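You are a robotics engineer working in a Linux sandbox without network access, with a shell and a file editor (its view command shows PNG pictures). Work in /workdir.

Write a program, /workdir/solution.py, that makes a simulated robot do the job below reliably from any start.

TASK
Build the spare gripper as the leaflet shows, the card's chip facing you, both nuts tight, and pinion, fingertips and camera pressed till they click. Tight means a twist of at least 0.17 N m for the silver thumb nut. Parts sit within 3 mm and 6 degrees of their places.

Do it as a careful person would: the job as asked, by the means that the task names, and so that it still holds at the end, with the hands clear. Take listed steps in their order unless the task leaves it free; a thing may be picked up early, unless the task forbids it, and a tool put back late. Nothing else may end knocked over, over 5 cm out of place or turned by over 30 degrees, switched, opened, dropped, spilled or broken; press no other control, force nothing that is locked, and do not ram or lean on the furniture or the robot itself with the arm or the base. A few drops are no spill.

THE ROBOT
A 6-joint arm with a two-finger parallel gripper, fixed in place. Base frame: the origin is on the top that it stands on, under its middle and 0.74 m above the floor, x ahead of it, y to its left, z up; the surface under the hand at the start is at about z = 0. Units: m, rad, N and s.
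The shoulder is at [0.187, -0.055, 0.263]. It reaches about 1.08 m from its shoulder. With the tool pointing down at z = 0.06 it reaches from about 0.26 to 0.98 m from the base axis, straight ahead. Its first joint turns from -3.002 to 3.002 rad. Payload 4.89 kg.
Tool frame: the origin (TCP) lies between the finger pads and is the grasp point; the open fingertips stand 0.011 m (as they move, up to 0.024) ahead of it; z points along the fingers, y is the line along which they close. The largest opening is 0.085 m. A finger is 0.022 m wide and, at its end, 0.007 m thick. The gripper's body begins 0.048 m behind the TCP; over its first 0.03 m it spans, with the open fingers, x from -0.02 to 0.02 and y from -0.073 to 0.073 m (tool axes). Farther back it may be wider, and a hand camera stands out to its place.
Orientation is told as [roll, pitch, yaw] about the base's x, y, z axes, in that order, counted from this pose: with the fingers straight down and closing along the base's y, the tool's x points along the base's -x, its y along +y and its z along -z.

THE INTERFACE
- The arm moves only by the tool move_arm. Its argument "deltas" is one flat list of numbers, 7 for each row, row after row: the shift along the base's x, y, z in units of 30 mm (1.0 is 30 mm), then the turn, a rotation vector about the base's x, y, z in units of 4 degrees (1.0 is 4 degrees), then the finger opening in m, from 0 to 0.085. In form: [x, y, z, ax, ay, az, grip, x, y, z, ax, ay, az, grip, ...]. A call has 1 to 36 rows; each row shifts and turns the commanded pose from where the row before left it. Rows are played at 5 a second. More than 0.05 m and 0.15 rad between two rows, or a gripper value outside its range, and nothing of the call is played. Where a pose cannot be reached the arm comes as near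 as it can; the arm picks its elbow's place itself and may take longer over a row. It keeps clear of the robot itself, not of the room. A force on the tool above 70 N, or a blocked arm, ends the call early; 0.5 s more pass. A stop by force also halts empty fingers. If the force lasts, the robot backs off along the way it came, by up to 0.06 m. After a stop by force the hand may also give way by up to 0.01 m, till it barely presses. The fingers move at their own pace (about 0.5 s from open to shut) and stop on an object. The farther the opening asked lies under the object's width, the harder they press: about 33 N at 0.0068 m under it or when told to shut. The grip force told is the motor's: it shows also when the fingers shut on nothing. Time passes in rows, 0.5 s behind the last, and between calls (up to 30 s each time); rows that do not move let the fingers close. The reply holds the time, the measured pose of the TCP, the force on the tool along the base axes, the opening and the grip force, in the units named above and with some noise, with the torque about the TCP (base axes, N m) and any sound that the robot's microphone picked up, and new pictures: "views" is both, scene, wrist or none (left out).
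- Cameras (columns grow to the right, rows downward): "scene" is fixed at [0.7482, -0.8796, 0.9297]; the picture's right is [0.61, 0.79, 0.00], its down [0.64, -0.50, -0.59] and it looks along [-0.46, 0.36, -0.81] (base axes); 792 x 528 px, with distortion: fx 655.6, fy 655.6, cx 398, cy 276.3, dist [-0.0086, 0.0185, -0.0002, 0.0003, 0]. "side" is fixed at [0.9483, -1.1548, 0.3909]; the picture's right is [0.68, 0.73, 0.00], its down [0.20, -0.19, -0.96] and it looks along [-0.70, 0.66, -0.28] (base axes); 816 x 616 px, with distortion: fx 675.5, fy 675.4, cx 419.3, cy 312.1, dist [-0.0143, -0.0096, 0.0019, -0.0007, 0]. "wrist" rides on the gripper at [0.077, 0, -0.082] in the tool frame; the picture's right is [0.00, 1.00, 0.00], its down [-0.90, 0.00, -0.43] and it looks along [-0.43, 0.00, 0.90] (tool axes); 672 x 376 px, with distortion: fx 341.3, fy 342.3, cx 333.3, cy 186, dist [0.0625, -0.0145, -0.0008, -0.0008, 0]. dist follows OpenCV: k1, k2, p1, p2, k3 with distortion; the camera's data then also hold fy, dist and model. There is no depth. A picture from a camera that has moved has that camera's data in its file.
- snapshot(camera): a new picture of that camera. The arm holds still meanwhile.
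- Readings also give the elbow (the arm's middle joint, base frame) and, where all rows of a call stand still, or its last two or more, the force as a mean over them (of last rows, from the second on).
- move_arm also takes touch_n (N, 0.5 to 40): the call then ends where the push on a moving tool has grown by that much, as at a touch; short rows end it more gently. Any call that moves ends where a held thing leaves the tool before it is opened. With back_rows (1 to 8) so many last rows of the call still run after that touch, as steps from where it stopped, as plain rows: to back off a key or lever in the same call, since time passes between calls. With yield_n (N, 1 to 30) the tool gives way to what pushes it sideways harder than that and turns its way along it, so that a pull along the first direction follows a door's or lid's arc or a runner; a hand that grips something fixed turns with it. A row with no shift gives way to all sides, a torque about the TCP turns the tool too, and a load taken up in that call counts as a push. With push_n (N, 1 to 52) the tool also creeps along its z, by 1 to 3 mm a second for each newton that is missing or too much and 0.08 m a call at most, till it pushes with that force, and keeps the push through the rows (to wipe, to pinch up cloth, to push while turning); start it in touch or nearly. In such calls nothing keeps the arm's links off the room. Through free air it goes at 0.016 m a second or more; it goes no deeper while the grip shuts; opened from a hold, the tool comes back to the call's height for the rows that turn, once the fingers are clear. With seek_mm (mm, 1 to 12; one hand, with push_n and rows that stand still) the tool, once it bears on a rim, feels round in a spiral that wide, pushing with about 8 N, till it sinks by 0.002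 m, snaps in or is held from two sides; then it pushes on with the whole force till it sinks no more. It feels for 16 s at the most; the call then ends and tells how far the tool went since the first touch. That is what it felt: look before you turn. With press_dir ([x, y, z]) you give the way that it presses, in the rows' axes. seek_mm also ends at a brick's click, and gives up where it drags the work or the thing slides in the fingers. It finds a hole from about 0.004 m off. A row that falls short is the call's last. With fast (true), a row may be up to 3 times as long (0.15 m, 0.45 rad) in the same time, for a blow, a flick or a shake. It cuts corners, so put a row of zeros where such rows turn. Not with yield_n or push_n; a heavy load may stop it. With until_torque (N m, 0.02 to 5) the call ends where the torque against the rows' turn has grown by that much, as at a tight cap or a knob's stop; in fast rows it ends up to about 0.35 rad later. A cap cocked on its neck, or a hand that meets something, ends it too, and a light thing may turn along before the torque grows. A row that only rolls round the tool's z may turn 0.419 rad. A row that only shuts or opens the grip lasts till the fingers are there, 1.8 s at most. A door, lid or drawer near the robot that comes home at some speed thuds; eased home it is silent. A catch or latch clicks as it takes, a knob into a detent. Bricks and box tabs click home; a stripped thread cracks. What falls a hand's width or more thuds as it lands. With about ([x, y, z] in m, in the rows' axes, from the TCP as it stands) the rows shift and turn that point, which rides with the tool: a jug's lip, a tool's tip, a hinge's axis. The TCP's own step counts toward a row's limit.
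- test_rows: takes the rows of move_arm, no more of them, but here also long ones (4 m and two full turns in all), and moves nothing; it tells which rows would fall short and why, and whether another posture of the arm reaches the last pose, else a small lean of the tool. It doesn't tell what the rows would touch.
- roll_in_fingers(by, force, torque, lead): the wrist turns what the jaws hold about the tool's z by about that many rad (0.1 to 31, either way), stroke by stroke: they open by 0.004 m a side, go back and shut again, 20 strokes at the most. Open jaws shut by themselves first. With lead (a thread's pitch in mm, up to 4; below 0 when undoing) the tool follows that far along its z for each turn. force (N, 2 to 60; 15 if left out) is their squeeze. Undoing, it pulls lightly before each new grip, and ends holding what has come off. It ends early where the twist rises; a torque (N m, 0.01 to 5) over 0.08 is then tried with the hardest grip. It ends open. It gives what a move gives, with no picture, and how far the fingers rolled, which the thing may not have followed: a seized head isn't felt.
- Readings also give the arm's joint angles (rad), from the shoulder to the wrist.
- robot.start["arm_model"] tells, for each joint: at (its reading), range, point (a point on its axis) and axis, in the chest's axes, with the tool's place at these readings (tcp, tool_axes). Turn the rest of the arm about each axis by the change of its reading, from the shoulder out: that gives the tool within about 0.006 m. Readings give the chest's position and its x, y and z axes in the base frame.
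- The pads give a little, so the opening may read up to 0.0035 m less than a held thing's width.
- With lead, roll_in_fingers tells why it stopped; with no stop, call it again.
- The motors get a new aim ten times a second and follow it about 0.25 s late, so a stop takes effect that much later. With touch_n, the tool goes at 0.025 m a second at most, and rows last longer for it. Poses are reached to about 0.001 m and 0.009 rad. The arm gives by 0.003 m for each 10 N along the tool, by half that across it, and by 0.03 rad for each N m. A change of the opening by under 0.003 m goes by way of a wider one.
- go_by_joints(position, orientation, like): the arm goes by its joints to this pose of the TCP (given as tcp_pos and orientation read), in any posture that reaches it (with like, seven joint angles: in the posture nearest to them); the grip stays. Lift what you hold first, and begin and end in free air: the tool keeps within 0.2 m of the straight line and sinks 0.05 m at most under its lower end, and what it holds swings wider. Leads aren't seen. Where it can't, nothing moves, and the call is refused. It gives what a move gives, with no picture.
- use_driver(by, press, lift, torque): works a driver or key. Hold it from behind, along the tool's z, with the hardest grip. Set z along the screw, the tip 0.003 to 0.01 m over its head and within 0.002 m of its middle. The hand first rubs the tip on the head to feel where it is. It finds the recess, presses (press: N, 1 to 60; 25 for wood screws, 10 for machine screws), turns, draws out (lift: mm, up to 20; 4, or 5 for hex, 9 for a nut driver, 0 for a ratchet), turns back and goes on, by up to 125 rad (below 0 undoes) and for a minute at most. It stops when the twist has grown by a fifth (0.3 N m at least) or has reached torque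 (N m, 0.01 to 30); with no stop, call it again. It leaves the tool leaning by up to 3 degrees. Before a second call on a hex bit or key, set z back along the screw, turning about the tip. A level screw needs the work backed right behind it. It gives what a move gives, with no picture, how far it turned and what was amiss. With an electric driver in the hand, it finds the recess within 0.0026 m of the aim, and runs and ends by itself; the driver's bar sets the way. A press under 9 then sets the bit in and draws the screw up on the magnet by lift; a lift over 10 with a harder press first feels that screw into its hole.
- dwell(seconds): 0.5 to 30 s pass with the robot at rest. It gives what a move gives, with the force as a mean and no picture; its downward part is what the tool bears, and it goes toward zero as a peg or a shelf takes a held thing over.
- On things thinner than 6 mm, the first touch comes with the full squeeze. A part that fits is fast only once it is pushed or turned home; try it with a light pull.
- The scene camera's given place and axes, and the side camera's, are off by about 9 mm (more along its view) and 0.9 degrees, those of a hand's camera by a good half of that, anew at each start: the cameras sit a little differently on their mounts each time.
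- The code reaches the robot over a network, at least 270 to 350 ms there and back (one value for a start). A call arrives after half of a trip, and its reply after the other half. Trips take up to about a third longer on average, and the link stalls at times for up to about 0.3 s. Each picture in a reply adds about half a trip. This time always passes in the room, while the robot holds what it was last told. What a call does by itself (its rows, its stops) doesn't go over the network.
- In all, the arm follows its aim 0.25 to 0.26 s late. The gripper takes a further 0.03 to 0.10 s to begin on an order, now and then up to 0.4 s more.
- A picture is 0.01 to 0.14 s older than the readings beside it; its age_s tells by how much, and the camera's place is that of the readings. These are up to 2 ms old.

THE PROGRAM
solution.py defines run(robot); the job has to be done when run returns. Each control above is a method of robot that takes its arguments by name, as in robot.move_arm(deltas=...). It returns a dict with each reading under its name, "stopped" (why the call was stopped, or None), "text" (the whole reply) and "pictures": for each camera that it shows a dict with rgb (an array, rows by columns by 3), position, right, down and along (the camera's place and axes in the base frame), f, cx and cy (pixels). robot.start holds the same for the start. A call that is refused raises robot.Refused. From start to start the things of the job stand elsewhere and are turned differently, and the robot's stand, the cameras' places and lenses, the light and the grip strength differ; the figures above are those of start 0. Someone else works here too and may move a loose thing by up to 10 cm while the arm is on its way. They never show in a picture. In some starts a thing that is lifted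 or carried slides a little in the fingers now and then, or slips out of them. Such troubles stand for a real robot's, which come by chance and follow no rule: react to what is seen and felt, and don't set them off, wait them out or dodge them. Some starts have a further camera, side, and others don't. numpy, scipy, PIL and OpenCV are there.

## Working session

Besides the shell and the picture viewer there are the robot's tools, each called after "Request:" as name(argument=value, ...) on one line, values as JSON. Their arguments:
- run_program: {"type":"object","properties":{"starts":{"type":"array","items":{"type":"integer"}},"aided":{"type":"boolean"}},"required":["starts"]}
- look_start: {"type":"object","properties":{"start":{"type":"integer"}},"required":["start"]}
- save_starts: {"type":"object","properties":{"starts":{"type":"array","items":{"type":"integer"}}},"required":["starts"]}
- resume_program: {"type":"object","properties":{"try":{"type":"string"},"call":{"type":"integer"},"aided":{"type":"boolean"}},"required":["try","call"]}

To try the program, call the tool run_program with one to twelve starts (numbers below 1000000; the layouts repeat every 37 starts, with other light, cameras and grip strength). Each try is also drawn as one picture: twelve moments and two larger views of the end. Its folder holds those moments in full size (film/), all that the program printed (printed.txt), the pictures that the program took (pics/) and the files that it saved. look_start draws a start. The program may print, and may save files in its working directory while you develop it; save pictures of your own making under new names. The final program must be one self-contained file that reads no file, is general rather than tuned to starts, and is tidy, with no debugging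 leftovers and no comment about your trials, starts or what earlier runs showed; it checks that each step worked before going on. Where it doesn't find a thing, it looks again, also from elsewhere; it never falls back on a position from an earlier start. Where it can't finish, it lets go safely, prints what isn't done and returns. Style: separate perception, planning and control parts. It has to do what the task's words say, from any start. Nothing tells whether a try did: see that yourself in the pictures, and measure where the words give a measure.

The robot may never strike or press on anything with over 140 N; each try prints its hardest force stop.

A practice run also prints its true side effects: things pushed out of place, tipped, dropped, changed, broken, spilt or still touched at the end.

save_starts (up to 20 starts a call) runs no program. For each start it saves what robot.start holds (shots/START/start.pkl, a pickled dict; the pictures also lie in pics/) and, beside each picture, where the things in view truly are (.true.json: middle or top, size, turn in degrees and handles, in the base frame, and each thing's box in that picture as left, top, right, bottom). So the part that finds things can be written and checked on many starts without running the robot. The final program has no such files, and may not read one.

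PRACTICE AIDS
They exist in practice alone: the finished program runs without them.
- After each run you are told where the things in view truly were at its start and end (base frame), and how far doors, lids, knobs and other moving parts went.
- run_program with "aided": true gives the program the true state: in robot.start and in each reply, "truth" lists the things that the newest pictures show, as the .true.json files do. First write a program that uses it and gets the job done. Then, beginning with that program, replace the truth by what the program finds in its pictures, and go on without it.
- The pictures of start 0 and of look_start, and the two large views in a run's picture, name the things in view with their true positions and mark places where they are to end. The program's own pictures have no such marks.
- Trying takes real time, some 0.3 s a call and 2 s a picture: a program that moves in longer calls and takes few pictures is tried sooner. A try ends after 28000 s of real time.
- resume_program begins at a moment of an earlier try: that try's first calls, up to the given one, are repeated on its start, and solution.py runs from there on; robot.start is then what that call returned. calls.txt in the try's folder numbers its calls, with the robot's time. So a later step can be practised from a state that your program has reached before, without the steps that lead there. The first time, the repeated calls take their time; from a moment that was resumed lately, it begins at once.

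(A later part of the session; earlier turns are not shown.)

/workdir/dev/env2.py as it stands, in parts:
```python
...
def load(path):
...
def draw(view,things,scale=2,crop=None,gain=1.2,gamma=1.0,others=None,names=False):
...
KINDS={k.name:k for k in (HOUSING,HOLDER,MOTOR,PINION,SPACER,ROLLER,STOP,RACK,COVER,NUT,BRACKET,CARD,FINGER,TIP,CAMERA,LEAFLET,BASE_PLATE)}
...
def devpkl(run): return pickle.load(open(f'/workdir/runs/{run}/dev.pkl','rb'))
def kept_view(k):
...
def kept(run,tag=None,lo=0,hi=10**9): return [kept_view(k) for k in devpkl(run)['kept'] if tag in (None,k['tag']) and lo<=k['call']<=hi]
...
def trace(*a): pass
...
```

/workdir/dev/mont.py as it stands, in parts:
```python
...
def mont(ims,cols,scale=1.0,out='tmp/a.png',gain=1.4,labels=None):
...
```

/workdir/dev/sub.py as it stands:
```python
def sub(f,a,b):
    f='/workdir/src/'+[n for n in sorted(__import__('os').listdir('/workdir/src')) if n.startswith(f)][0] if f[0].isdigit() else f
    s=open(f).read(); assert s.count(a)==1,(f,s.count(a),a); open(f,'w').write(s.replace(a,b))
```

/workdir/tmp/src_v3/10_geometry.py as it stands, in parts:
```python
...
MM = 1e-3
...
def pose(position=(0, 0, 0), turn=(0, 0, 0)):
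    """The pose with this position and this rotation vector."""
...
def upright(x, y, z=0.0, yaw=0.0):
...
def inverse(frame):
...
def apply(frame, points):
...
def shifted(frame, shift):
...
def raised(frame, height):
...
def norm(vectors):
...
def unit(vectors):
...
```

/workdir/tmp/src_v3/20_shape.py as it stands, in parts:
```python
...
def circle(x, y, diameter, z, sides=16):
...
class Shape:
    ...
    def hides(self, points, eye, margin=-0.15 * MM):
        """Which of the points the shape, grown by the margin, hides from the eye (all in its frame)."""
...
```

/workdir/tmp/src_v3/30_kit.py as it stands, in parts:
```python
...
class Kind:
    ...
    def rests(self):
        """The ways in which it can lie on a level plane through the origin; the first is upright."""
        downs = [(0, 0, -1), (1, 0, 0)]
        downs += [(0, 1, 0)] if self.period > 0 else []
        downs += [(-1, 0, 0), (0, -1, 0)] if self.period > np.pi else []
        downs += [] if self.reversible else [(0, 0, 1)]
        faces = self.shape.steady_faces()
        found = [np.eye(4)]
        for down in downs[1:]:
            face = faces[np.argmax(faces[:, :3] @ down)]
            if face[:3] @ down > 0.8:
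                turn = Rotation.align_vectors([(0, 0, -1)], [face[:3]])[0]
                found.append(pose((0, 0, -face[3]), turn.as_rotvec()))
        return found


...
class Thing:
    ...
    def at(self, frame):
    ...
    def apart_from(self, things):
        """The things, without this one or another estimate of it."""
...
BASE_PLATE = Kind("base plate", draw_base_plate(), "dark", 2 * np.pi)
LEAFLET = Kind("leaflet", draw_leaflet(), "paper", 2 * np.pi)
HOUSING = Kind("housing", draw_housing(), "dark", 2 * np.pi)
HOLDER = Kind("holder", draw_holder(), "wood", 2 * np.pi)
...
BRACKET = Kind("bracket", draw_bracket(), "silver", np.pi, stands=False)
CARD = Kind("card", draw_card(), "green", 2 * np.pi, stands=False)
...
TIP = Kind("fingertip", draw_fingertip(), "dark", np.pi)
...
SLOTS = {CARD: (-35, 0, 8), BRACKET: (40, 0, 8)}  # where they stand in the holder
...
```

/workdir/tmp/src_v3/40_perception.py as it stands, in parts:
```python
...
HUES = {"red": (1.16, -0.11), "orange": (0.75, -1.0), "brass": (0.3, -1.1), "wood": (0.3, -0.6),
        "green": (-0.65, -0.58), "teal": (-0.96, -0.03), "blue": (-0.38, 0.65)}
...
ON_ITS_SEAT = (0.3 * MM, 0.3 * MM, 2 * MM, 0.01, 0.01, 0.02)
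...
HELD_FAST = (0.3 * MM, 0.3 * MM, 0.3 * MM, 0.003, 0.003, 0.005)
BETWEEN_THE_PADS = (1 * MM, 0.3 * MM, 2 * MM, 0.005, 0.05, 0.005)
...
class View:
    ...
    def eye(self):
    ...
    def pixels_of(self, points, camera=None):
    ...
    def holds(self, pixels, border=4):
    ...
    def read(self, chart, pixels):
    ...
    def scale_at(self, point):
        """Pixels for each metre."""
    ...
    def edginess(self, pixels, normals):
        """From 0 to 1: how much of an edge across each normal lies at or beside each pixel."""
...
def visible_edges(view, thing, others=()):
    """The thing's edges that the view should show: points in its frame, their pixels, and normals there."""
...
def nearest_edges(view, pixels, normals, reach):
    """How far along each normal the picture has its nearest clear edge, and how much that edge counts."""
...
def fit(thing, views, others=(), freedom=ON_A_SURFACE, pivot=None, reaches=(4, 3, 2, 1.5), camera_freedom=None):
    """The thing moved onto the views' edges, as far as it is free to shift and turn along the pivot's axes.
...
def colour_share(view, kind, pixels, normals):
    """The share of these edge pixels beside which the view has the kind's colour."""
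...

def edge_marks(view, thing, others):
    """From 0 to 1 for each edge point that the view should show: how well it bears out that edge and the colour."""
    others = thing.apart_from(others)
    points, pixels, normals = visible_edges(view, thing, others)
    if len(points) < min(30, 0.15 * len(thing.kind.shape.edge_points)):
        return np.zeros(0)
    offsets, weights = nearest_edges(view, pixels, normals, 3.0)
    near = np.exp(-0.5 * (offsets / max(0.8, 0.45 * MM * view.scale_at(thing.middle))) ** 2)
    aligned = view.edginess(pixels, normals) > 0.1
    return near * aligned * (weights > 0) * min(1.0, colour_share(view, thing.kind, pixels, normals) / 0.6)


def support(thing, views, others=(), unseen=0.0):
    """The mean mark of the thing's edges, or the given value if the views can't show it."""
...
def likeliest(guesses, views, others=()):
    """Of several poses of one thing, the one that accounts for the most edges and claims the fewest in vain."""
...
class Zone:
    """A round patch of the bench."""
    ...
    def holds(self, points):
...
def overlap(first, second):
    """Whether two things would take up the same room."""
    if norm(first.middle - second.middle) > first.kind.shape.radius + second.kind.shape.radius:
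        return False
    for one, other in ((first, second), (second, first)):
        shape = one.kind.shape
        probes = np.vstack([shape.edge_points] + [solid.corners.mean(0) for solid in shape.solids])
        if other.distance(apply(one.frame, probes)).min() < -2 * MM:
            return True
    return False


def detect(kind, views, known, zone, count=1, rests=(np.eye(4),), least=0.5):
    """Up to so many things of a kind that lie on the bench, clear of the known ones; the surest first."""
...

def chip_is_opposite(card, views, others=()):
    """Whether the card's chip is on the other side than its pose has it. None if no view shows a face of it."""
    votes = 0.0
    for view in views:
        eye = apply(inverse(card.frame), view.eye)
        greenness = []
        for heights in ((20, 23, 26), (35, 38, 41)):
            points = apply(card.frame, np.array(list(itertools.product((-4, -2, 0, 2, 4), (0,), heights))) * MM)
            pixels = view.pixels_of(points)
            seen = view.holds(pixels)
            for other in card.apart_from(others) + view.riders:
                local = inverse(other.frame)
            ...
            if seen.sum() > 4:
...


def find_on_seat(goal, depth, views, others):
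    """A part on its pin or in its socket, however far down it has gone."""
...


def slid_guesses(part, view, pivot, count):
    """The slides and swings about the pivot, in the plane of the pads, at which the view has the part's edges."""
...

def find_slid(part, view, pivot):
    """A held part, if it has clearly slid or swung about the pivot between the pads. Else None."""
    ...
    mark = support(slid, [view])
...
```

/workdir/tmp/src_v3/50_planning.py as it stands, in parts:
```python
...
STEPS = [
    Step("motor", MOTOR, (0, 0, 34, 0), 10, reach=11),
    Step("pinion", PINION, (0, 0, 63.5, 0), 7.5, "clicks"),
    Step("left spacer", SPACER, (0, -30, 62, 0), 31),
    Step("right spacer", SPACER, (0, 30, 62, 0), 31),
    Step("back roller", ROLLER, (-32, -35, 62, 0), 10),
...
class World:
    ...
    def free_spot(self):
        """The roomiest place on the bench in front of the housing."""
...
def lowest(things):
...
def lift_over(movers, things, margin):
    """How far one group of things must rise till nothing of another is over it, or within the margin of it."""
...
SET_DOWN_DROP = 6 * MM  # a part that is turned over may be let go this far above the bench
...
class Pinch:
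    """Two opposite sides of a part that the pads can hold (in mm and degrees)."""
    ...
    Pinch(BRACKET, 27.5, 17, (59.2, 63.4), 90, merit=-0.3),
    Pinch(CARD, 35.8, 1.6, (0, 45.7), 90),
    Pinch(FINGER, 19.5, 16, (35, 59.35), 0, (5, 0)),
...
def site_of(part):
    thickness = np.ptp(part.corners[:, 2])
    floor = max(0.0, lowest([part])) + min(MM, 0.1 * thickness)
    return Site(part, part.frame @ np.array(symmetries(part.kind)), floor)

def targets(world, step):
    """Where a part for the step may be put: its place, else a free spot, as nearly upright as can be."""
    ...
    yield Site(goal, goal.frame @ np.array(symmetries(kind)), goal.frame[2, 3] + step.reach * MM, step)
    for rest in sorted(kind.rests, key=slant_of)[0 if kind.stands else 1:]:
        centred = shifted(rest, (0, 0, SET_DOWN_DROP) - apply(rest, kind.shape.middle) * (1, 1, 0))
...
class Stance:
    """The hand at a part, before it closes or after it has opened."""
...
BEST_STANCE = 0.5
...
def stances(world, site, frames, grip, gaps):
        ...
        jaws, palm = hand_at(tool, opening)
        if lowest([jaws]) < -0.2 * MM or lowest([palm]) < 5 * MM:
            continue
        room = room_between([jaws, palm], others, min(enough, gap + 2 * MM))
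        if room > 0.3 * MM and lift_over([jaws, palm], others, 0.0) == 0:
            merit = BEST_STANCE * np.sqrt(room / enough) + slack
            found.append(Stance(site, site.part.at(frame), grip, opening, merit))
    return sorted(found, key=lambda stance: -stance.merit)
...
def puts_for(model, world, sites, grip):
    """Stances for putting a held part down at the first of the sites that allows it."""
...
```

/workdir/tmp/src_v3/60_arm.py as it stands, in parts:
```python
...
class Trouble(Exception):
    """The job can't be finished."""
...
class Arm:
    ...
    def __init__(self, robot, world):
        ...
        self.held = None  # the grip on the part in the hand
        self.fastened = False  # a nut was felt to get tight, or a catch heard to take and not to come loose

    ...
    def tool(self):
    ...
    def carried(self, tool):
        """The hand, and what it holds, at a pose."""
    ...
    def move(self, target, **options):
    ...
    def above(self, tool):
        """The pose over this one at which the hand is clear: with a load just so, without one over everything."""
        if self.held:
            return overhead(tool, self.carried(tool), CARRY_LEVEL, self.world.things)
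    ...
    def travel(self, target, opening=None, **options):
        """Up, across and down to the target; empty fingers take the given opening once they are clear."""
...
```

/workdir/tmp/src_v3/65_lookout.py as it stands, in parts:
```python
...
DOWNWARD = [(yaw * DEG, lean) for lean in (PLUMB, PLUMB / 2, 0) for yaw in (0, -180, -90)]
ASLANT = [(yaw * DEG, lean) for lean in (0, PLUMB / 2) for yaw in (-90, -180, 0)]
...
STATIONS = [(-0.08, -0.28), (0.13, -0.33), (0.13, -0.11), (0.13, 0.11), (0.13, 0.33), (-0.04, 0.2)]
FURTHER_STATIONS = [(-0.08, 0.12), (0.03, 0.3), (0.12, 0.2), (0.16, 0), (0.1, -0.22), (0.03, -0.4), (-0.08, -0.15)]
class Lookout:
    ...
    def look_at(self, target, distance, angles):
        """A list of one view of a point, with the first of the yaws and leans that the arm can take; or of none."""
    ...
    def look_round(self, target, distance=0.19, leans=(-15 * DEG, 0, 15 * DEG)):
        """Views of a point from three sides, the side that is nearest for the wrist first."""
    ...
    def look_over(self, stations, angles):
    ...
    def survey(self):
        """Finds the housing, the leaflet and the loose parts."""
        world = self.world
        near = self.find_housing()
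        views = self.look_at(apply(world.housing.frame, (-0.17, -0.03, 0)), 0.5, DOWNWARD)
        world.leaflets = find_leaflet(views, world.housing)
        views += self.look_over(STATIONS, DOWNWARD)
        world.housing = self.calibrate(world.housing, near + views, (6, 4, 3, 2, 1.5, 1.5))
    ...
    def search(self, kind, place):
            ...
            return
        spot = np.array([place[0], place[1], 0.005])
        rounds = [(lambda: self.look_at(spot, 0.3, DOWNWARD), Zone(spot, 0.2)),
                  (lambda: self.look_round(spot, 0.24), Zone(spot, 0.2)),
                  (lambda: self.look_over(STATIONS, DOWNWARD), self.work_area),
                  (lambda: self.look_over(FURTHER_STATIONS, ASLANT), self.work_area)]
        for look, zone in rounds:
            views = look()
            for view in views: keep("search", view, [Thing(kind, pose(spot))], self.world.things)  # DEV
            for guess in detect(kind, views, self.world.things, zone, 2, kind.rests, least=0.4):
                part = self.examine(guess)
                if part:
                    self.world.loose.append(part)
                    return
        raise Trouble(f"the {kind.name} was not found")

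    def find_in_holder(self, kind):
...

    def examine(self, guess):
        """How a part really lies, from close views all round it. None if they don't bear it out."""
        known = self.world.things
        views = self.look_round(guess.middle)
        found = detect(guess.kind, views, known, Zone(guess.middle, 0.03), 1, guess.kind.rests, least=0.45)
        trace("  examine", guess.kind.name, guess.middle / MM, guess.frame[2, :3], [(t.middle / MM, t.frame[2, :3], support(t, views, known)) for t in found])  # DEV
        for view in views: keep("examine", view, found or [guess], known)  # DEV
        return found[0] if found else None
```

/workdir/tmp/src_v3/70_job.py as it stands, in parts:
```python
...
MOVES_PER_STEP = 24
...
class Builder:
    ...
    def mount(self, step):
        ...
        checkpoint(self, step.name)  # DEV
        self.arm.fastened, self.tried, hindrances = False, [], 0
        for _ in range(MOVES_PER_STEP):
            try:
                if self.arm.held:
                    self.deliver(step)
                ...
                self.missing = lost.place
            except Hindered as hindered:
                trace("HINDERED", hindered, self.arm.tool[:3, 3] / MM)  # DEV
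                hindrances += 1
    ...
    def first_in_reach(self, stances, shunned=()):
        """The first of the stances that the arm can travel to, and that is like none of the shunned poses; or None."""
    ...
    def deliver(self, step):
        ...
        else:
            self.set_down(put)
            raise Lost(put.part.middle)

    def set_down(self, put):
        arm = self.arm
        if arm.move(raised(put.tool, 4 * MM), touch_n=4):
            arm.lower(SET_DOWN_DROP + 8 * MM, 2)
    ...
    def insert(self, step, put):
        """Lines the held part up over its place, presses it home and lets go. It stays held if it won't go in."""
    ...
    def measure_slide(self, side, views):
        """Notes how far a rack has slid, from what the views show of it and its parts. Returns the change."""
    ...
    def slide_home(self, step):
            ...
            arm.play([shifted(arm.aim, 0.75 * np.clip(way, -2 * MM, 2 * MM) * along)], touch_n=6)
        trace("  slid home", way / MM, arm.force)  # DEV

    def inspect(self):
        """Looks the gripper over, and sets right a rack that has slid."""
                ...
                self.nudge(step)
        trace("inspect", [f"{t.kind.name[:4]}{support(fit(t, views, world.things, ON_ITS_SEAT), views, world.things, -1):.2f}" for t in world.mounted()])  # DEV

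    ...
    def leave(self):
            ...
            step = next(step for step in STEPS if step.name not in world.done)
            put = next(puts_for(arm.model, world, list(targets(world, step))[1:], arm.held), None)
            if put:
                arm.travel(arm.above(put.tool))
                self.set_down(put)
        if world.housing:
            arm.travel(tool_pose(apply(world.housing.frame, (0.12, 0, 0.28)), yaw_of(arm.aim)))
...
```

View /workdir/start0/pics/000_scene.png

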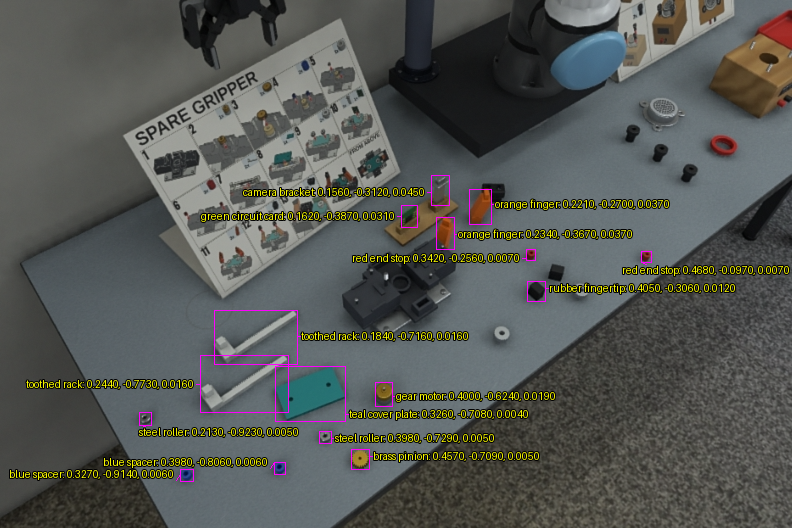

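```bash
cd /workdir; cat > tmp/e1.py <<'EOF'
exec(open('dev/sub.py').read())
# 1
sub('40','''    if norm(first.middle - second.middle) > first.kind.shape.radius + second.kind.shape.radius:
        return False
    for one, other''','''    distance = norm(first.middle - second.middle)
    if not 7 * MM < distance < first.kind.shape.radius + second.kind.shape.radius:
        return distance <= 7 * MM
    for one, other''')
# 2
sub('40','''def edge_marks(view, thing, others):
    """From 0 to 1 for each edge point that the view should show: how well it bears out that edge and the colour."""
    others = thing.apart_from(others)
    points, pixels, normals = visible_edges(view, thing, others)
    if len(points) < min(30, 0.15 * len(thing.kind.shape.edge_points)):
        return np.zeros(0)
    offsets, weights = nearest_edges(view, pixels, normals, 3.0)
    near = np.exp(-0.5 * (offsets / max(0.8, 0.45 * MM * view.scale_at(thing.middle))) ** 2)
    aligned = view.edginess(pixels, normals) > 0.1
    return near * aligned * (weights > 0) * min(1.0, colour_share(view, thing.kind, pixels, normals) / 0.6)
''','''def edge_matches(view, thing, pixels, normals):
    """From 0 to 1 for each of these pixels of the thing's edges: how well the view bears out that edge."""
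    offsets, weights = nearest_edges(view, pixels, normals, 3.0)
    near = np.exp(-0.5 * (offsets / max(0.8, 0.45 * MM * view.scale_at(thing.middle))) ** 2)
    return near * (view.edginess(pixels, normals) > 0.1) * (weights > 0)


def edge_marks(view, thing, others):
    """From 0 to 1 for each edge point that the view should show: how well it bears out that edge and the colour."""
    points, pixels, normals = visible_edges(view, thing, thing.apart_from(others))
    if len(points) < min(30, 0.15 * len(thing.kind.shape.edge_points)):
        return np.zeros(0)
    return edge_matches(view, thing, pixels, normals) * min(1.0, colour_share(view, thing.kind, pixels, normals) / 0.6)
''')
s=open('src/40_perception.py').read()
i=s.index('def find_slid(')
s=s[:i]+'''def edge_lengths(view, thing):
    """The length of the thing's edges that the view bears out, and that it should show; edges in line count once."""
    _, pixels, normals = visible_edges(view, thing)
    if not len(pixels):
        return 0.0, 1.0
    step = thing.kind.shape.spacing * view.scale_at(thing.middle)
    lengths = step / np.maximum(0, 1 - cdist(pixels, pixels) / step).sum(1)
    return edge_matches(view, thing, pixels, normals) @ lengths, lengths.sum()


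def find_slid(part, view, pivot):
    """A held part, if it has clearly slid or swung about the pivot between the pads. Else None."""
    stayed = fit(part, [view], (), HELD_FAST, pivot, (3, 2, 1.5))
    guesses = [fit(part.at(moved @ inverse(pivot) @ part.frame), [view], (), BETWEEN_THE_PADS, moved, (3, 2, 1.5))
               for moved in [pivot] + slid_guesses(part, view, pivot, 8)]
    slid = max(guesses, key=lambda guess: np.dot(edge_lengths(view, guess), (1, -0.4)))
    borne_out, shown = np.transpose([edge_lengths(view, thing) for thing in (stayed, slid)])
    shares = [colour_share(view, part.kind, *visible_edges(view, thing)[1:]) for thing in (stayed, slid)]
    if borne_out[1] <= 1.1 * borne_out[0] or shares[1] < shares[0] - 0.12:
        return None
    before, mark = borne_out / shown
    way = norm(view.pixels_of(slid.corners) - view.pixels_of(part.corners)).max()
    foot_has_swung = part.kind.shape.high[2] > 0.04 and norm((slid.frame - part.frame)[:2, 3]) > 1.5 * MM
    signs = (way > 10 and mark > max(0.5, before + 0.15),
             way > 4 and mark > max(0.8, before + 0.2),
             foot_has_swung and mark > max(0.7, before + 0.06))
    return slid if any(signs) else None
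'''
# 6
i=s.index('def chip_is_opposite('); j=s.index('def find_on_seat(')
s=s[:i]+'''def greenness(view, card, level, others):
    """How green the view shows the card's middle at a level (mm) over its foot; nan if it is hidden there."""
    grid = itertools.product((-4, -2, 0, 2, 4), (0,), (level - 2.5, level, level + 2.5))
    points = apply(card.frame, np.array(list(grid)) * MM)
    pixels = view.pixels_of(points)
    seen = view.holds(pixels)
    for other in card.apart_from(others) + view.riders:
        local = inverse(other.frame)
        seen &= ~other.kind.shape.hides(apply(local, points), apply(local, view.eye), MM)
    return np.median(view.read(view.tints, pixels[seen])[:, :2] @ HUES["green"]) if seen.sum() > 4 else np.nan


def chip_is_opposite(card, views, others=()):
    """Whether the views show that the card's chip is on the other side than its pose has it."""
    votes = 0.0
    for view in views:
        middle, top = (greenness(view, card, level, others) for level in (23, 38))
        frontal = unit(apply(inverse(card.frame), view.eye) - CARD.shape.middle)[1]
        if np.isfinite(middle + top) and abs(frontal) > 0.3:
            votes += frontal if middle < 0.5 * top else -frontal
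    return votes > 0


def righted(part, views, others):
    """A fallen part, with the end for its foot that the views bear out; the card's foot has the contacts."""
    over = part.at(part.frame @ pose((0, 0, part.kind.shape.high[2]), (0, np.pi, 0)))
    if part.kind is TIP:
        return likeliest([fit(way, views, others, reaches=(2,)) for way in (part, over)], views, others)
    if part.kind is not CARD:
        return part
    if np.nansum([greenness(view, part, 5, others) - greenness(view, over, 5, others) for view in views]) > 0:
        part = over
    return part.at(part.frame @ upright(0, 0, 0, np.pi)) if chip_is_opposite(part, views, others) else part


'''+s[j:]
open('src/40_perception.py','w').write(s)
# 7
sub('50','''    Pinch(CARD, 35.8''','''    Pinch(BRACKET, 7.8, 19.7, (25, 58), merit=-1.2),
    Pinch(BRACKET, 19.7, 7.8, (25, 58), 90, merit=-1.2),
    Pinch(CARD, 35.8''')
sub('50','''        if room > 0.3 * MM and lift_over([jaws, palm], others, 0.0) == 0:
            merit = BEST_STANCE * np.sqrt(room / enough) + slack
            found.append(Stance(site, site.part.at(frame), grip, opening, merit))''','''        part = site.part.at(frame)
        if room > 0.3 * MM and lift_over([jaws, palm], others + [part], 0.0) == 0:
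            found.append(Stance(site, part, grip, opening, BEST_STANCE * np.sqrt(room / enough) + slack))''')
EOF
python3 tmp/e1.py; cat tmp/k7.py; grep -h "inspect" runs/02[01]_*/trace.txt | cut -c1-260; grep -h "FAILED\|Traceback\|HINDERED" runs/025*/trace.txt | cut -c1-200
```

```text
exec(open('dev/env2.py').read())
w0,m=world_at('022_start15','motor')
def world_for(s,upto):
    tr=truth(s); b=next(t for t in tr if t.kind is BRACKET); c=next(t for t in tr if t.kind is CARD)
    d=(b.middle-c.middle)[:2]; yaw=np.arctan2(d[1],d[0]); h=Thing(HOLDER,upright(*b.middle[:2],0,yaw)@pose((-0.04,0,0)))
    w=World(w0.housing); i=[st.name for st in STEPS].index(upto); w.done=[st.name for st in STEPS[:i]]
    w.loose=[h]+[t for t in tr if t.kind in [st.kind for st in STEPS[i:]]]
    return w,STEPS[i]
if __name__=='__main__':
  for s in map(int,sys.argv[2:]):
    w,step=world_for(s,sys.argv[1]); t0=time.time(); out=[]; seen=[]
    for p in itertools.islice(picks_for(m,w,step),200):
        if not any(alike(p.tool,t,12*MM,7*DEG) for t in seen):
            seen.append(p.tool); out.append(f"w{p.grip.width/MM:.0f},y{yaw_of(p.tool)/DEG:.0f},l{lean_of(p.tool)/DEG:.0f},g{p.grip.merit:.2f},m{p.merit:.2f},r{room_between(hand_at(p.tool,p.opening),w.scenery,0.02)/MM:.0f},q{m.solve(p.tool)[2]/DEG:.0f}")
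        if len(out)==3: break
    print(s,out,round(time.time()-t0,1))
 538 inspect [moto-1.00 pini-1.00 spac-1.00 spac-1.00 roll0.68 roll0.59 end 0.85 end 0.85 rack0.55 rack0.26 cove0.82 thum0.74 thum0.77 brac0.86 card0.59 fing0.75 fing0.77 fing0.77 fing0.74 came0.63]
 642 inspect [moto-1.00 pini-1.00 spac-1.00 spac-1.00 roll0.66 roll0.75 end 0.86 end 0.79 rack0.40 rack0.30 cove0.80 thum0.75 thum0.74 brac0.80 card0.64 fing0.73 fing0.76 fing0.72 fing0.71 came0.63]
 533 inspect [moto-1.00 pini-1.00 spac-1.00 spac-1.00 roll0.72 roll0.74 end 0.87 end 0.87 rack0.39 rack0.27 cove0.83 thum0.80 thum0.81 brac0.85 card0.68 fing0.83 fing0.80 fing0.76 fing0.74 came0.67]
 494 inspect [moto-1.00 pini-1.00 spac-1.00 spac-1.00 roll0.74 roll0.58 end 0.86 end 0.86 rack0.51 rack0.34 cove0.86 thum0.77 thum0.81 brac0.87 card0.66 fing0.82 fing0.81 fing0.72 fing0.69 came0.66]
 559 inspect [moto-1.00 pini-1.00 spac-1.00 spac-1.00 roll0.67 roll0.64 end 0.83 end 0.80 rack0.43 rack0.24 cove0.77 thum0.67 thum0.73 brac0.79 card0.62 fing0.80 fing0.74 fing0.64 fing0.55 came0.58]
 257 Traceback (most recent call last):
 327 FAILED right finger the finger was not found
 361 HINDERED stopped in row 12: the force on the tool passed its limit at 95 N (the readings are from after the stop); the commanded pose is now the measured one [263.7 -405.0 138.3]
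 363 HINDERED stopped in row 9: the force on the tool passed its limit at 79 N (the readings are from after the stop); the commanded pose is now the measured one [272.4 -408.2 138.4]
 365 HINDERED stopped in row 12: the force on the tool passed its limit at 70 N (the readings are from after the stop); the commanded pose is now the measured one [274.1 -414.5 150.0]
 367 HINDERED stopped in row 11: the force on the tool passed its limit at 82 N (the readings are from after the stop); the commanded pose is now the measured one [279.1 -424.7 159.0]
 367 FAILED left fingertip stopped in row 11: the force on the tool passed its limit at 82 N (the readings are from after the stop); the commanded pose is now the measured one
 317 Traceback (most recent call last):
 222 FAILED bracket the bracket was not found
 249 Traceback (most recent call last):
 312 Traceback (most recent call last):
```

```bash
cd /workdir; cat > tmp/e2.py <<'EOF'
exec(open('dev/sub.py').read())
# 4
sub('60','''        self.fastened = False  # a nut''','''        self.wary = False  # a move has been stopped, so loads are carried high
        self.fastened = False  # a nut''')
sub('60','''        """The pose over this one at which the hand is clear: with a load just so, without one over everything."""
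        if self.held:''','''        """The pose over this one at which the hand is clear: with a load just so, else over everything."""
        if self.held and not self.wary:''')
sub('70','''        self.arm.fastened, self.tried, hindrances = False, [], 0
        for _ in range(MOVES_PER_STEP):
            try:''','''        self.arm.fastened, self.tried, hindrances = False, [], 0
        for _ in range(MOVES_PER_STEP):
            self.arm.wary = hindrances > 0
            try:''')
sub('70','''            except Hindered as hindered:
                trace("HINDERED", hindered, self.arm.tool[:3, 3] / MM)  # DEV''','''            except Hindered:
                trace("HINDERED", __import__("sys").exc_info()[1], self.arm.tool[:3, 3] / MM)  # DEV''')
# 3
sub('70','''        trace("  slid home", way / MM, arm.force)  # DEV''','''        world.slides[step.side] = (arm.part.middle - world.goal(step).middle) @ along
        trace("  slid home", way / MM, arm.force)  # DEV''')
sub('70','''        world = self.world
        goal, things = world.goal(step), world.things
        part = find_on_seat''','''        world = self.world
        if step.side and len(views) > 1:
            self.measure_slide(step.side, views)
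        goal, things = world.goal(step), world.things
        part = find_on_seat''')
EOF
python3 tmp/e2.py; sed -n '/DROP right finger/,/FAILED/p' runs/025_start25/trace.txt | cut -c1-220; ls runs/025_start25; grep -n "finger" runs/025_start25/*.txt | grep -v trace | head -20 | cut -c1-300
```

```text
 179 DROP right finger [406.1 -275.1 62.0] 59.00
 181 LOST [406.1 -275.1 62.0]
 195   examine finger [387.0 -239.3 9.7] [-0.00 -1.0 -0.00] [[[387.2 -239.0 9.7] [-0.00 -1.0 -0.00] 0.81]]
 196 right finger pick [387.2 -239.0 9.7] w 7.60 yaw -95.64 lean 40.00 0.67 0.39
 198   sight [-0.29 -0.30 -0.00] 0.88
 199   sight [0.06 0.42 -0.00] 0.91
 201   sight [0.04 -0.71 0.00] 0.91
 202   closed 7.90 [-0.16 -0.02 0.01]
 204   put goal [0.00 0.00 1.0] yaw -179.99 lean 49.89 0.47
 206   slide right [0.80] 0.80
 212   SLID [-8.4 0.00 7.4] [-10.7 0.00 0.00] 0.84
 214   put goal [0.00 0.00 1.0] yaw -179.99 lean 39.21 0.47
 215   slide right [6.7] 7.54
 222   touch 8.60 [-0.20 0.30 0.50] False
 223   push 8.39 [-0.10 -0.04 6.7] False
 224      > the tool went since the first touch: [0.001, -0.0014, -0.0025]
 224   seek 5.94 [-0.22 0.21 7.7] False None
 225   by sight 18.41 0.89 0.23
 230   put BENCH [0.00 0.00 1.0] yaw -60.00 lean 39.21 0.50
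 237 LOST [430.2 -569.7 42.3]
 250   examine finger [433.4 -573.2 36.3] [-0.00 -0.00 1.0] [[[433.3 -573.3 36.3] [-0.00 -0.00 1.0] 0.81]]
 251 right finger pick [433.3 -573.3 36.3] w 19.50 yaw 30.22 lean 0.00 1.10 0.44
 254   sight [-0.50 0.18 0.00] 0.88
 255   sight [0.42 -0.09 0.00] 0.87
 257   sight [-0.28 0.10 0.00] 0.84
 258   closed 20.00 [-0.23 0.13 0.33]
 260   put goal [0.00 0.00 1.0] yaw -89.99 lean 0.17 0.50
 262   slide right [] 7.54
 269   touch 16.18 [0.90 0.00 0.60] False
 270   push 16.08 [-0.33 1.7 7.7] False
 271      > the tool went since the first touch: [-0.0019, -0.0009, -0.016] stopped in row 5: it sank and bears again, or is held from two sides; the commanded pose is now the measured one
 271   seek -0.14 [-0.07 0.20 7.3] False stopped in row 5: it sank and bears again, or is held from two sides; the commanded pose is now the measured one
 277   slid home -3.57 [1.7 12.2 3.4]
 279   placed [1.5 1.0 13.2] 0.46 1 False
 285   placed [0.95 2.3 16.7] 0.31 3 False
 327 FAILED right finger the finger was not found
calls.txt
dev.pkl
film
film.png
pics
printed.txt
solution.py
trace.txt
runs/025_start25/printed.txt:1:FAILED right finger the finger was not found
runs/025_start25/printed.txt:2:FAILED left fingertip stopped in row 11: the force on the tool passed its limit at 82 N (the readings are from after the stop); the commanded pose is now the measured one
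runs/025_start25/printed.txt:3:['left rack', 'right rack', 'left finger']
```

```bash
cd /workdir; cat > tmp/e3.py <<'EOF'
exec(open('dev/sub.py').read())
# 5
sub('65','''        spot = np.array([place[0], place[1], 0.005])
        rounds = [(lambda: self.look_at(spot, 0.3, DOWNWARD), Zone(spot, 0.2)),
                  (lambda: self.look_round(spot, 0.24), Zone(spot, 0.2)),
                  (lambda: self.look_over(STATIONS, DOWNWARD), self.work_area),
                  (lambda: self.look_over(FURTHER_STATIONS, ASLANT), self.work_area)]
        for look, zone in rounds:
            views = look()
''','''        spot = np.array([place[0], place[1], 0.005])
        rounds = [(lambda: self.look_at(spot, 0.3, DOWNWARD), Zone(spot, 0.2)),
                  (lambda: self.look_round(spot, 0.24), Zone(spot, 0.2)),
                  (lambda: self.look_over(STATIONS, DOWNWARD), self.work_area),
                  (lambda: self.look_over(FURTHER_STATIONS, ASLANT), self.work_area)]
        for look, zone in rounds:
            views = look()
            self.review(views, Zone(spot, 0.13))
''')
sub('65','''                part = self.examine(guess)
                if part:
                    self.world.loose.append(part)
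                    return
        raise Trouble(f"the {kind.name} was not found")
''','''                if self.examine(guess):
                    return
        raise Trouble(f"the {kind.name} was not found")

    def review(self, views, zone):
        """Takes a closer look at the loose parts in a zone that the views don't show where they were."""
        world = self.world
        for part in [thing for thing in world.loose if zone.holds(thing.middle) and thing.kind not in (HOLDER, *SLOTS)]:
            if support(fit(part, views, world.things), views, world.things, unseen=1.0) < 0.25:
                trace("  REVIEW", part.kind.name, part.middle / MM)  # DEV
                world.loose.remove(part)
                self.examine(part, 0.07)
''')
sub('65','''    def examine(self, guess):
        """How a part really lies, from close views all round it. None if they don't bear it out."""
        known = self.world.things
        views = self.look_round(guess.middle)
        found = detect(guess.kind, views, known, Zone(guess.middle, 0.03), 1, guess.kind.rests, least=0.45)
''','''    def examine(self, guess, radius=0.03):
        """Adds a part to the world as close views from all round show it. False if they don't bear it out."""
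        known = self.world.things
        views = self.look_round(guess.middle)
        found = detect(guess.kind, views, known, Zone(guess.middle, radius), 1, guess.kind.rests, least=0.45)
        self.world.loose += [righted(part, views, known) for part in found]
''')
sub('65','''        return found[0] if found else None
''','''        return bool(found)
''')
# 6 floor
sub('50','''    floor = max(0.0, lowest([part])) + min(MM, 0.1 * thickness)
''','''    floor = max(0.0, lowest([part])) + min(MM, 0.2 * thickness - MM)
''')
sub('50','''        if lowest([jaws]) < -0.2 * MM or lowest([palm]) < 5 * MM:''','''        if lowest([jaws]) < -MM or lowest([palm]) < 5 * MM:''')
# 8
sub('70','''            put = next(puts_for(arm.model, world, list(targets(world, step))[1:], arm.held), None)
            if put:
                arm.travel(arm.above(put.tool))
                self.set_down(put)
''','''            put = self.first_in_reach(puts_for(arm.model, world, list(targets(world, step))[1:], arm.held))
            tool = put.tool if put else shifted(arm.aim, np.r_[world.free_spot(), 0] - arm.part.middle)
            tool = raised(tool, max(0.0, SET_DOWN_DROP - lowest(arm.carried(tool))))
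            arm.travel(arm.above(tool))
            self.set_down(tool)
''')
sub('70','''    def set_down(self, put):
        arm = self.arm
        if arm.move(raised(put.tool, 4 * MM), touch_n=4):''','''    def set_down(self, tool):
        """Lowers the held part onto the bench, which it meets a little under this pose, and lets go."""
        arm = self.arm
        if arm.move(raised(tool, 4 * MM), touch_n=4):''')
sub('70','''            self.set_down(put)
            raise Lost''','''            self.set_down(put.tool)
            raise Lost''')
sub('70','''        trace("inspect", [f"{t.kind.name[:4]}''','''        things = world.things
        for step in STEPS:
            if support(fit(world.goal(step), views, things, ON_ITS_SEAT), views, things, unseen=1.0) < 0.15:
                world.done.remove(step.name)
        trace("inspect", [f"{t.kind.name[:4]}''')
EOF
python3 tmp/e3.py; grep -n "Traceback" -B12 runs/025_start21/trace.txt | cut -c1-200 | head -40; python3 - <<'EOF'
import pickle,glob
for r in sorted(glob.glob('/workdir/runs/025_*')):
    D=pickle.load(open(r+'/dev.pkl','rb'))
    print(r,[(k['tag'],k['call']) for k in D['kept'] if k['things'] and k['things'][0][0]=='card' and k['tag'] in('search','examine')])
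EOF
```

```text
63- 207   put goal [-0.00 0.00 1.0] yaw -90.00 lean 50.69 0.50
64- 215   touch 13.49 [-0.10 -0.10 0.20] False
65- 217   push -2.85 [-1.1 -0.34 4.5] False
66- 223   placed [0.16 -0.06 0.72] 0.85 1 False
67- 224 card pick [127.1 -396.3 30.7] w 35.80 yaw -14.49 lean 3.99 0.96 0.46
68- 225   sight [0.57 -0.15 -0.03] 0.67
69- 226   sight [0.93 -0.10 -0.02] 0.85
70- 228   sight [-0.11 0.29 0.00] 0.91
71- 229   closed 36.00 [0.05 0.03 0.73]
72- 233 DROP card [285.6 -290.8 48.1] 55.35
73- 235 LOST [285.6 -290.8 48.1]
74- 253   in holder card 0.00
75: 257 Traceback (most recent call last):
/workdir/runs/025_start21 [('search', 257)]
/workdir/runs/025_start25 []
/workdir/runs/025_start27 [('search', 317)]
/workdir/runs/025_start28 [('search', 249)]
/workdir/runs/025_start30 []
/workdir/runs/025_start31 [('search', 312)]
```

```bash
cd /workdir; export OMP_NUM_THREADS=1 OPENBLAS_NUM_THREADS=1; cat > tmp/m1.py <<'EOF'
exec(open('dev/env2.py').read())
ims=[]
print([np.round(r[2,:],3) for r in CARD.rests])
for run,call in (('025_start21',257),('025_start27',317),('025_start28',249),('025_start31',312)):
    v=kept(run,'search',call,call)[0]; spot=v.things[0].frame[:3,3]; t0=time.time()
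    found=detect(CARD,[v],v.others,Zone(spot,0.2),2,CARD.rests,least=0.4)
    for f in found:
        r=righted(f,[v],v.others)
        over=f.at(f.frame@pose((0,0,CARD.shape.high[2]),(0,np.pi,0)))
        print(run,f.middle/MM,np.round(f.frame[2,:3],2),round(support(f,[v],v.others),2),[round(float(greenness(v,r,l,v.others)),2) for l in (5,14,23,32,40.7)],np.round(r.frame[2,:3],2),round(time.time()-t0,1))
        im=draw(v,[r],5,12,others=v.others); 
        ims.append(im)
        _,uv,_=visible_edges(v,r,v.others); lo=np.maximum((uv.min(0)-12)*5,0).astype(int); p=(v.pixels_of(r.frame[:3,3])+.5)*5-lo
        im=im.copy(); cv2.circle(im,tuple(p.astype(int)),8,(255,255,0),2); ims[-1]=im
mont(ims,'tmp/a.png',4) if False else None
import inspect; print(inspect.getsource(mont))
pickle.dump(ims,open('tmp/ims.pkl','wb'))
EOF
timeout 300 python3 tmp/m1.py
```

```text
[array([0., 0., 1., 0.]), array([ 0., -1.,  0.,  0.]), array([0., 1., 0., 0.])]
025_start21 [ 275.8 -283.1    1.5] [-0.  1.  0.] 0.85 [0.34, 0.49, 0.5, 0.55, 0.57] [ 0.  1. -0.] 2.0
025_start21 [ 289.  -294.8   22.8] [-0.  0.  1.] 0.44 [0.05, 0.05, 0.05, 0.06, 0.1] [ 0.  0. -1.] 2.1
025_start27 [ 436.  -475.4    1.5] [-0.  1. -0.] 0.73 [0.3, 0.45, 0.48, 0.51, 0.56] [-0.  1. -0.] 1.1
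025_start28 [ 444.2 -380.2    1.5] [-0.  1. -0.] 0.88 [0.35, 0.39, 0.4, 0.43, 0.46] [-0.  1. -0.] 1.1
025_start28 [ 453.  -365.2   22.8] [-0.  0.  1.] 0.41 [0.02, 0.04, 0.05, 0.1, 0.13] [ 0.  0. -1.] 1.2
025_start31 [ 418.7 -461.6    1.5] [ 0.  1. -0.] 0.72 [0.32, 0.39, 0.42, 0.47, 0.53] [ 0.  1. -0.] 0.9
025_start31 [ 409.8 -448.4   22.9] [-0.  0.  1.] 0.45 [0.28, 0.35, 0.42, 0.45, 0.46] [ 0.  0. -1.] 1.0
def mont(ims,cols,scale=1.0,out='tmp/a.png',gain=1.4,labels=None):
    ims=[cv2.resize(cv2.convertScaleAbs(np.ascontiguousarray(i[:,:,::-1]),alpha=gain),None,fx=scale,fy=scale,interpolation=cv2.INTER_CUBIC if scale>1 else cv2.INTER_AREA) for i in ims]
    h=max(i.shape[0] for i in ims); w=max(i.shape[1] for i in ims)
    ims=[np.pad(i,((0,h-i.shape[0]),(0,w-i.shape[1]),(0,0))) for i in ims]
    if labels:
        for i,l in zip(ims,labels): cv2.putText(i,str(l),(4,18),0,0.6,(0,255,255),2)
    while len(ims)%cols: ims.append(np.zeros_like(ims[0]))
    cv2.imwrite(out,np.vstack([np.hstack(ims[i:i+cols]) for i in range(0,len(ims),cols)]))
```

```bash
cd /workdir; python3 - <<'EOF'
import sys,pickle; sys.path.insert(0,'dev')
from mont import mont
ims=pickle.load(open('tmp/ims.pkl','rb')); mont([ims[i] for i in (0,2,3,5)],4,gain=1.2)
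EOF
```

```text
(no output)
```

View /workdir/tmp/a.png

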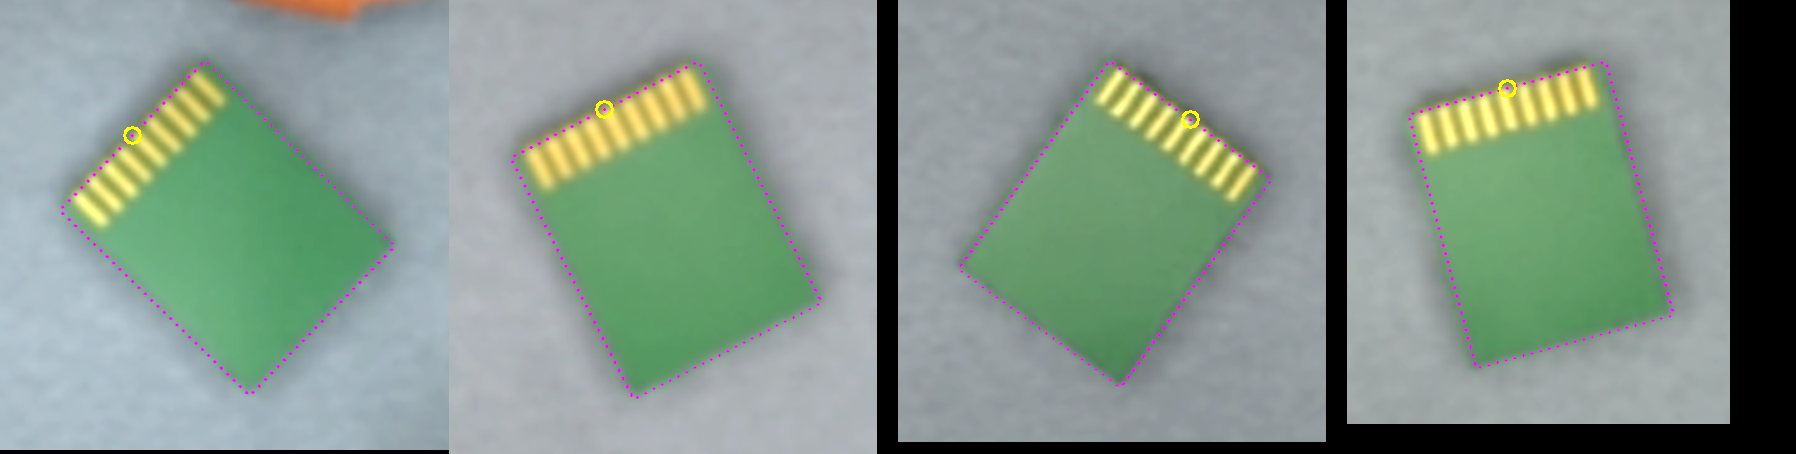

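```bash
cd /workdir; export OMP_NUM_THREADS=1 OPENBLAS_NUM_THREADS=1; cat > tmp/e4.py <<'EOF'
exec(open('dev/sub.py').read())
sub('30','''        """The ways in which it can lie on a level plane through the origin; the first is upright."""
        downs = [(0, 0, -1), (1, 0, 0)]''','''        """The ways in which it can lie on a level plane through the origin."""
        downs = [(1, 0, 0)]''')
sub('30','''        found = [np.eye(4)]
        for down in downs[1:]:''','''        found = [np.eye(4)] if self.stands else []
        for down in downs:''')
sub('50','''sorted(kind.rests, key=slant_of)[0 if kind.stands else 1:]:''','''sorted(kind.rests, key=slant_of):''')
EOF
python3 tmp/e4.py; cat > tmp/m2.py <<'EOF'
exec(open('dev/env2.py').read())
import os
def both(view,card,level,others):
    out=[]
    for d in ((-0.65,-0.58),(-1,0)):
        HUES['green']=d; out.append(greenness(view,card,level,others))
    HUES['green']=(-0.65,-0.58); return out
for run in sorted(os.listdir('runs')):
    if not run.startswith(('020','021','024')) or not os.path.exists(f'runs/{run}/dev.pkl'): continue
    for k in devpkl(run)['kept']:
        if k['things'] and k['things'][0][0]=='card' and k['tag'] in('hold','placed'):
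            v=kept_view(k); c=v.things[0]; fr=unit(apply(inverse(c.frame),v.eye)-CARD.shape.middle)[1]
            m,t=both(v,c,23,v.others),both(v,c,38,v.others)
            if abs(fr)>0.3: print(run,k['call'],k['tag'],f"{fr:.2f} old {m[0]:.2f}/{t[0]:.2f} new {m[1]:.2f}/{t[1]:.2f}")
for run,call in (('025_start21',257),('025_start27',317),('025_start28',249),('025_start31',312)):
    v=kept(run,'search',call,call)[0]; spot=v.things[0].frame[:3,3]
    for f in detect(CARD,[v],v.others,Zone(spot,0.2),2,CARD.rests,least=0.4):
        r=righted(f,[v],v.others); print(run,[np.round(both(v,r,l,v.others),2).tolist() for l in (5,23,40.7)])
print({k.name:len(k.rests) for k in KINDS.values() if k not in (HOUSING,LEAFLET,BASE_PLATE)})
EOF
timeout 500 python3 tmp/m2.py
```

```text
020_start11 384 hold 0.54 old 0.64/0.64 new 0.53/0.54
020_start11 386 hold 0.54 old 0.71/0.67 new 0.64/0.59
020_start11 389 hold 0.54 old 0.80/0.79 new 0.75/0.73
020_start11 396 placed 0.41 old 0.90/0.77 new 0.85/0.71
020_start11 398 placed 0.39 old 0.90/0.79 new 0.86/0.74
020_start11 402 placed -0.38 old 0.00/1.19 new -0.03/1.21
020_start3 393 hold 0.59 old 0.60/0.59 new 0.48/0.48
020_start3 395 hold 0.59 old 0.74/0.69 new 0.65/0.59
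020_start3 398 hold 0.59 old 0.83/0.82 new 0.77/0.75
020_start3 406 placed 0.43 old 0.97/0.83 new 0.92/0.77
020_start5 385 hold -0.58 old -0.05/0.92 new -0.10/0.91
020_start5 387 hold -0.58 old -0.04/1.13 new -0.05/1.19
020_start5 390 hold -0.58 old -0.11/1.30 new -0.16/1.36
020_start5 399 placed -0.40 old -0.04/1.21 new -0.07/1.25
020_start6 399 hold 0.57 old 0.64/0.60 new 0.55/0.49
020_start6 401 hold 0.57 old 0.65/0.61 new 0.58/0.54
020_start6 407 hold 0.57 old 0.77/0.74 new 0.74/0.70
020_start6 416 placed 0.41 old 0.88/0.73 new 0.85/0.69
020_start6 418 placed 0.38 old 0.82/0.72 new 0.78/0.66
020_start6 422 placed -0.41 old -0.03/1.09 new -0.04/1.12
021_start12 350 hold 0.43 old 0.46/0.54 new 0.31/0.38
021_start12 352 hold 0.43 old 0.67/0.64 new 0.62/0.57
021_start12 358 hold 0.43 old 0.72/0.68 new 0.67/0.63
021_start12 365 placed 0.32 old 0.71/0.64 new 0.66/0.59
021_start12 367 placed 0.41 old 0.79/0.75 new 0.73/0.69
021_start12 371 placed -0.39 old -0.01/1.14 new -0.01/1.16
021_start18 429 hold -0.58 old -0.07/0.89 new -0.13/0.82
021_start18 431 hold -0.58 old 0.07/1.36 new 0.11/1.52
021_start18 437 hold -0.58 old -0.11/1.34 new -0.11/1.42
021_start18 442 placed -0.41 old -0.01/1.26 new -0.01/1.32
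024_start15 93 hold -0.57 old -0.03/0.92 new -0.09/0.88
024_start15 95 hold -0.58 old -0.04/1.27 new -0.05/1.35
024_start15 98 hold -0.58 old -0.04/1.32 new -0.04/1.40
024_start15 104 placed -0.40 old -0.05/1.28 new -0.05/1.34
024_start16 67 hold 0.47 old 0.61/0.66 new 0.50/0.56
024_start16 69 hold 0.47 old 0.78/0.71 new 0.72/0.64
024_start16 71 hold 0.47 old 0.86/0.81 new 0.84/0.76
024_start16 79 placed 0.34 old 0.88/0.70 new 0.84/0.64
024_start17 65 hold 0.40 old 0.59/0.64 new 0.47/0.51
024_start17 67 hold 0.40 old 0.66/0.63 new 0.62/0.57
024_start17 67 hold 0.50 old 0.66/0.63 new 0.61/0.57
024_start17 69 hold 0.50 old 0.72/0.73 new 0.66/0.69
024_start17 69 hold 0.41 old 0.72/0.73 new 0.67/0.68
024_start17 71 hold 0.41 old 0.67/0.64 new 0.62/0.59
024_start17 73 hold 0.41 old 0.69/0.74 new 0.64/0.69
024_start18 63 hold -0.57 old -0.06/0.85 new -0.14/0.78
024_start18 65 hold -0.57 old -0.03/1.29 new -0.02/1.37
024_start18 65 hold -0.55 old -0.06/1.31 new -0.05/1.39
024_start18 67 hold -0.55 old -0.04/1.26 new -0.03/1.35
024_start18 69 hold -0.55 old -0.05/1.33 new -0.04/1.42
024_start18 75 placed -0.40 old -0.00/1.30 new 0.00/1.39
024_start22 60 hold -0.55 old -0.04/0.93 new -0.10/0.90
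024_start22 62 hold -0.55 old -0.03/1.27 new -0.03/1.32
024_start22 66 hold -0.55 old -0.05/1.33 new -0.05/1.42
024_start22 71 placed -0.40 old 0.11/1.29 new 0.09/1.36
024_start24 76 hold -0.58 old -0.05/0.87 new -0.13/0.81
024_start24 78 hold -0.58 old -0.03/1.23 new -0.06/1.27
024_start24 82 hold -0.58 old -0.03/1.31 new -0.05/1.36
024_start24 89 placed -0.43 old 0.02/1.24 new -0.02/1.27
025_start21 [[0.34, -0.06], [0.5, 0.42], [0.57, 0.5]]
025_start27 [[0.3, -0.13], [0.48, 0.4], [0.56, 0.48]]
025_start28 [[0.35, -0.03], [0.4, 0.31], [0.46, 0.37]]
025_start31 [[0.32, -0.1], [0.42, 0.33], [0.53, 0.45]]
{'holder': 2, 'motor': 2, 'pinion': 2, 'spacer': 2, 'roller': 2, 'end stop': 2, 'rack': 4, 'cover': 1, 'thumb nut': 3, 'bracket': 2, 'card': 2, 'finger': 5, 'fingertip': 4, 'camera': 4}
```

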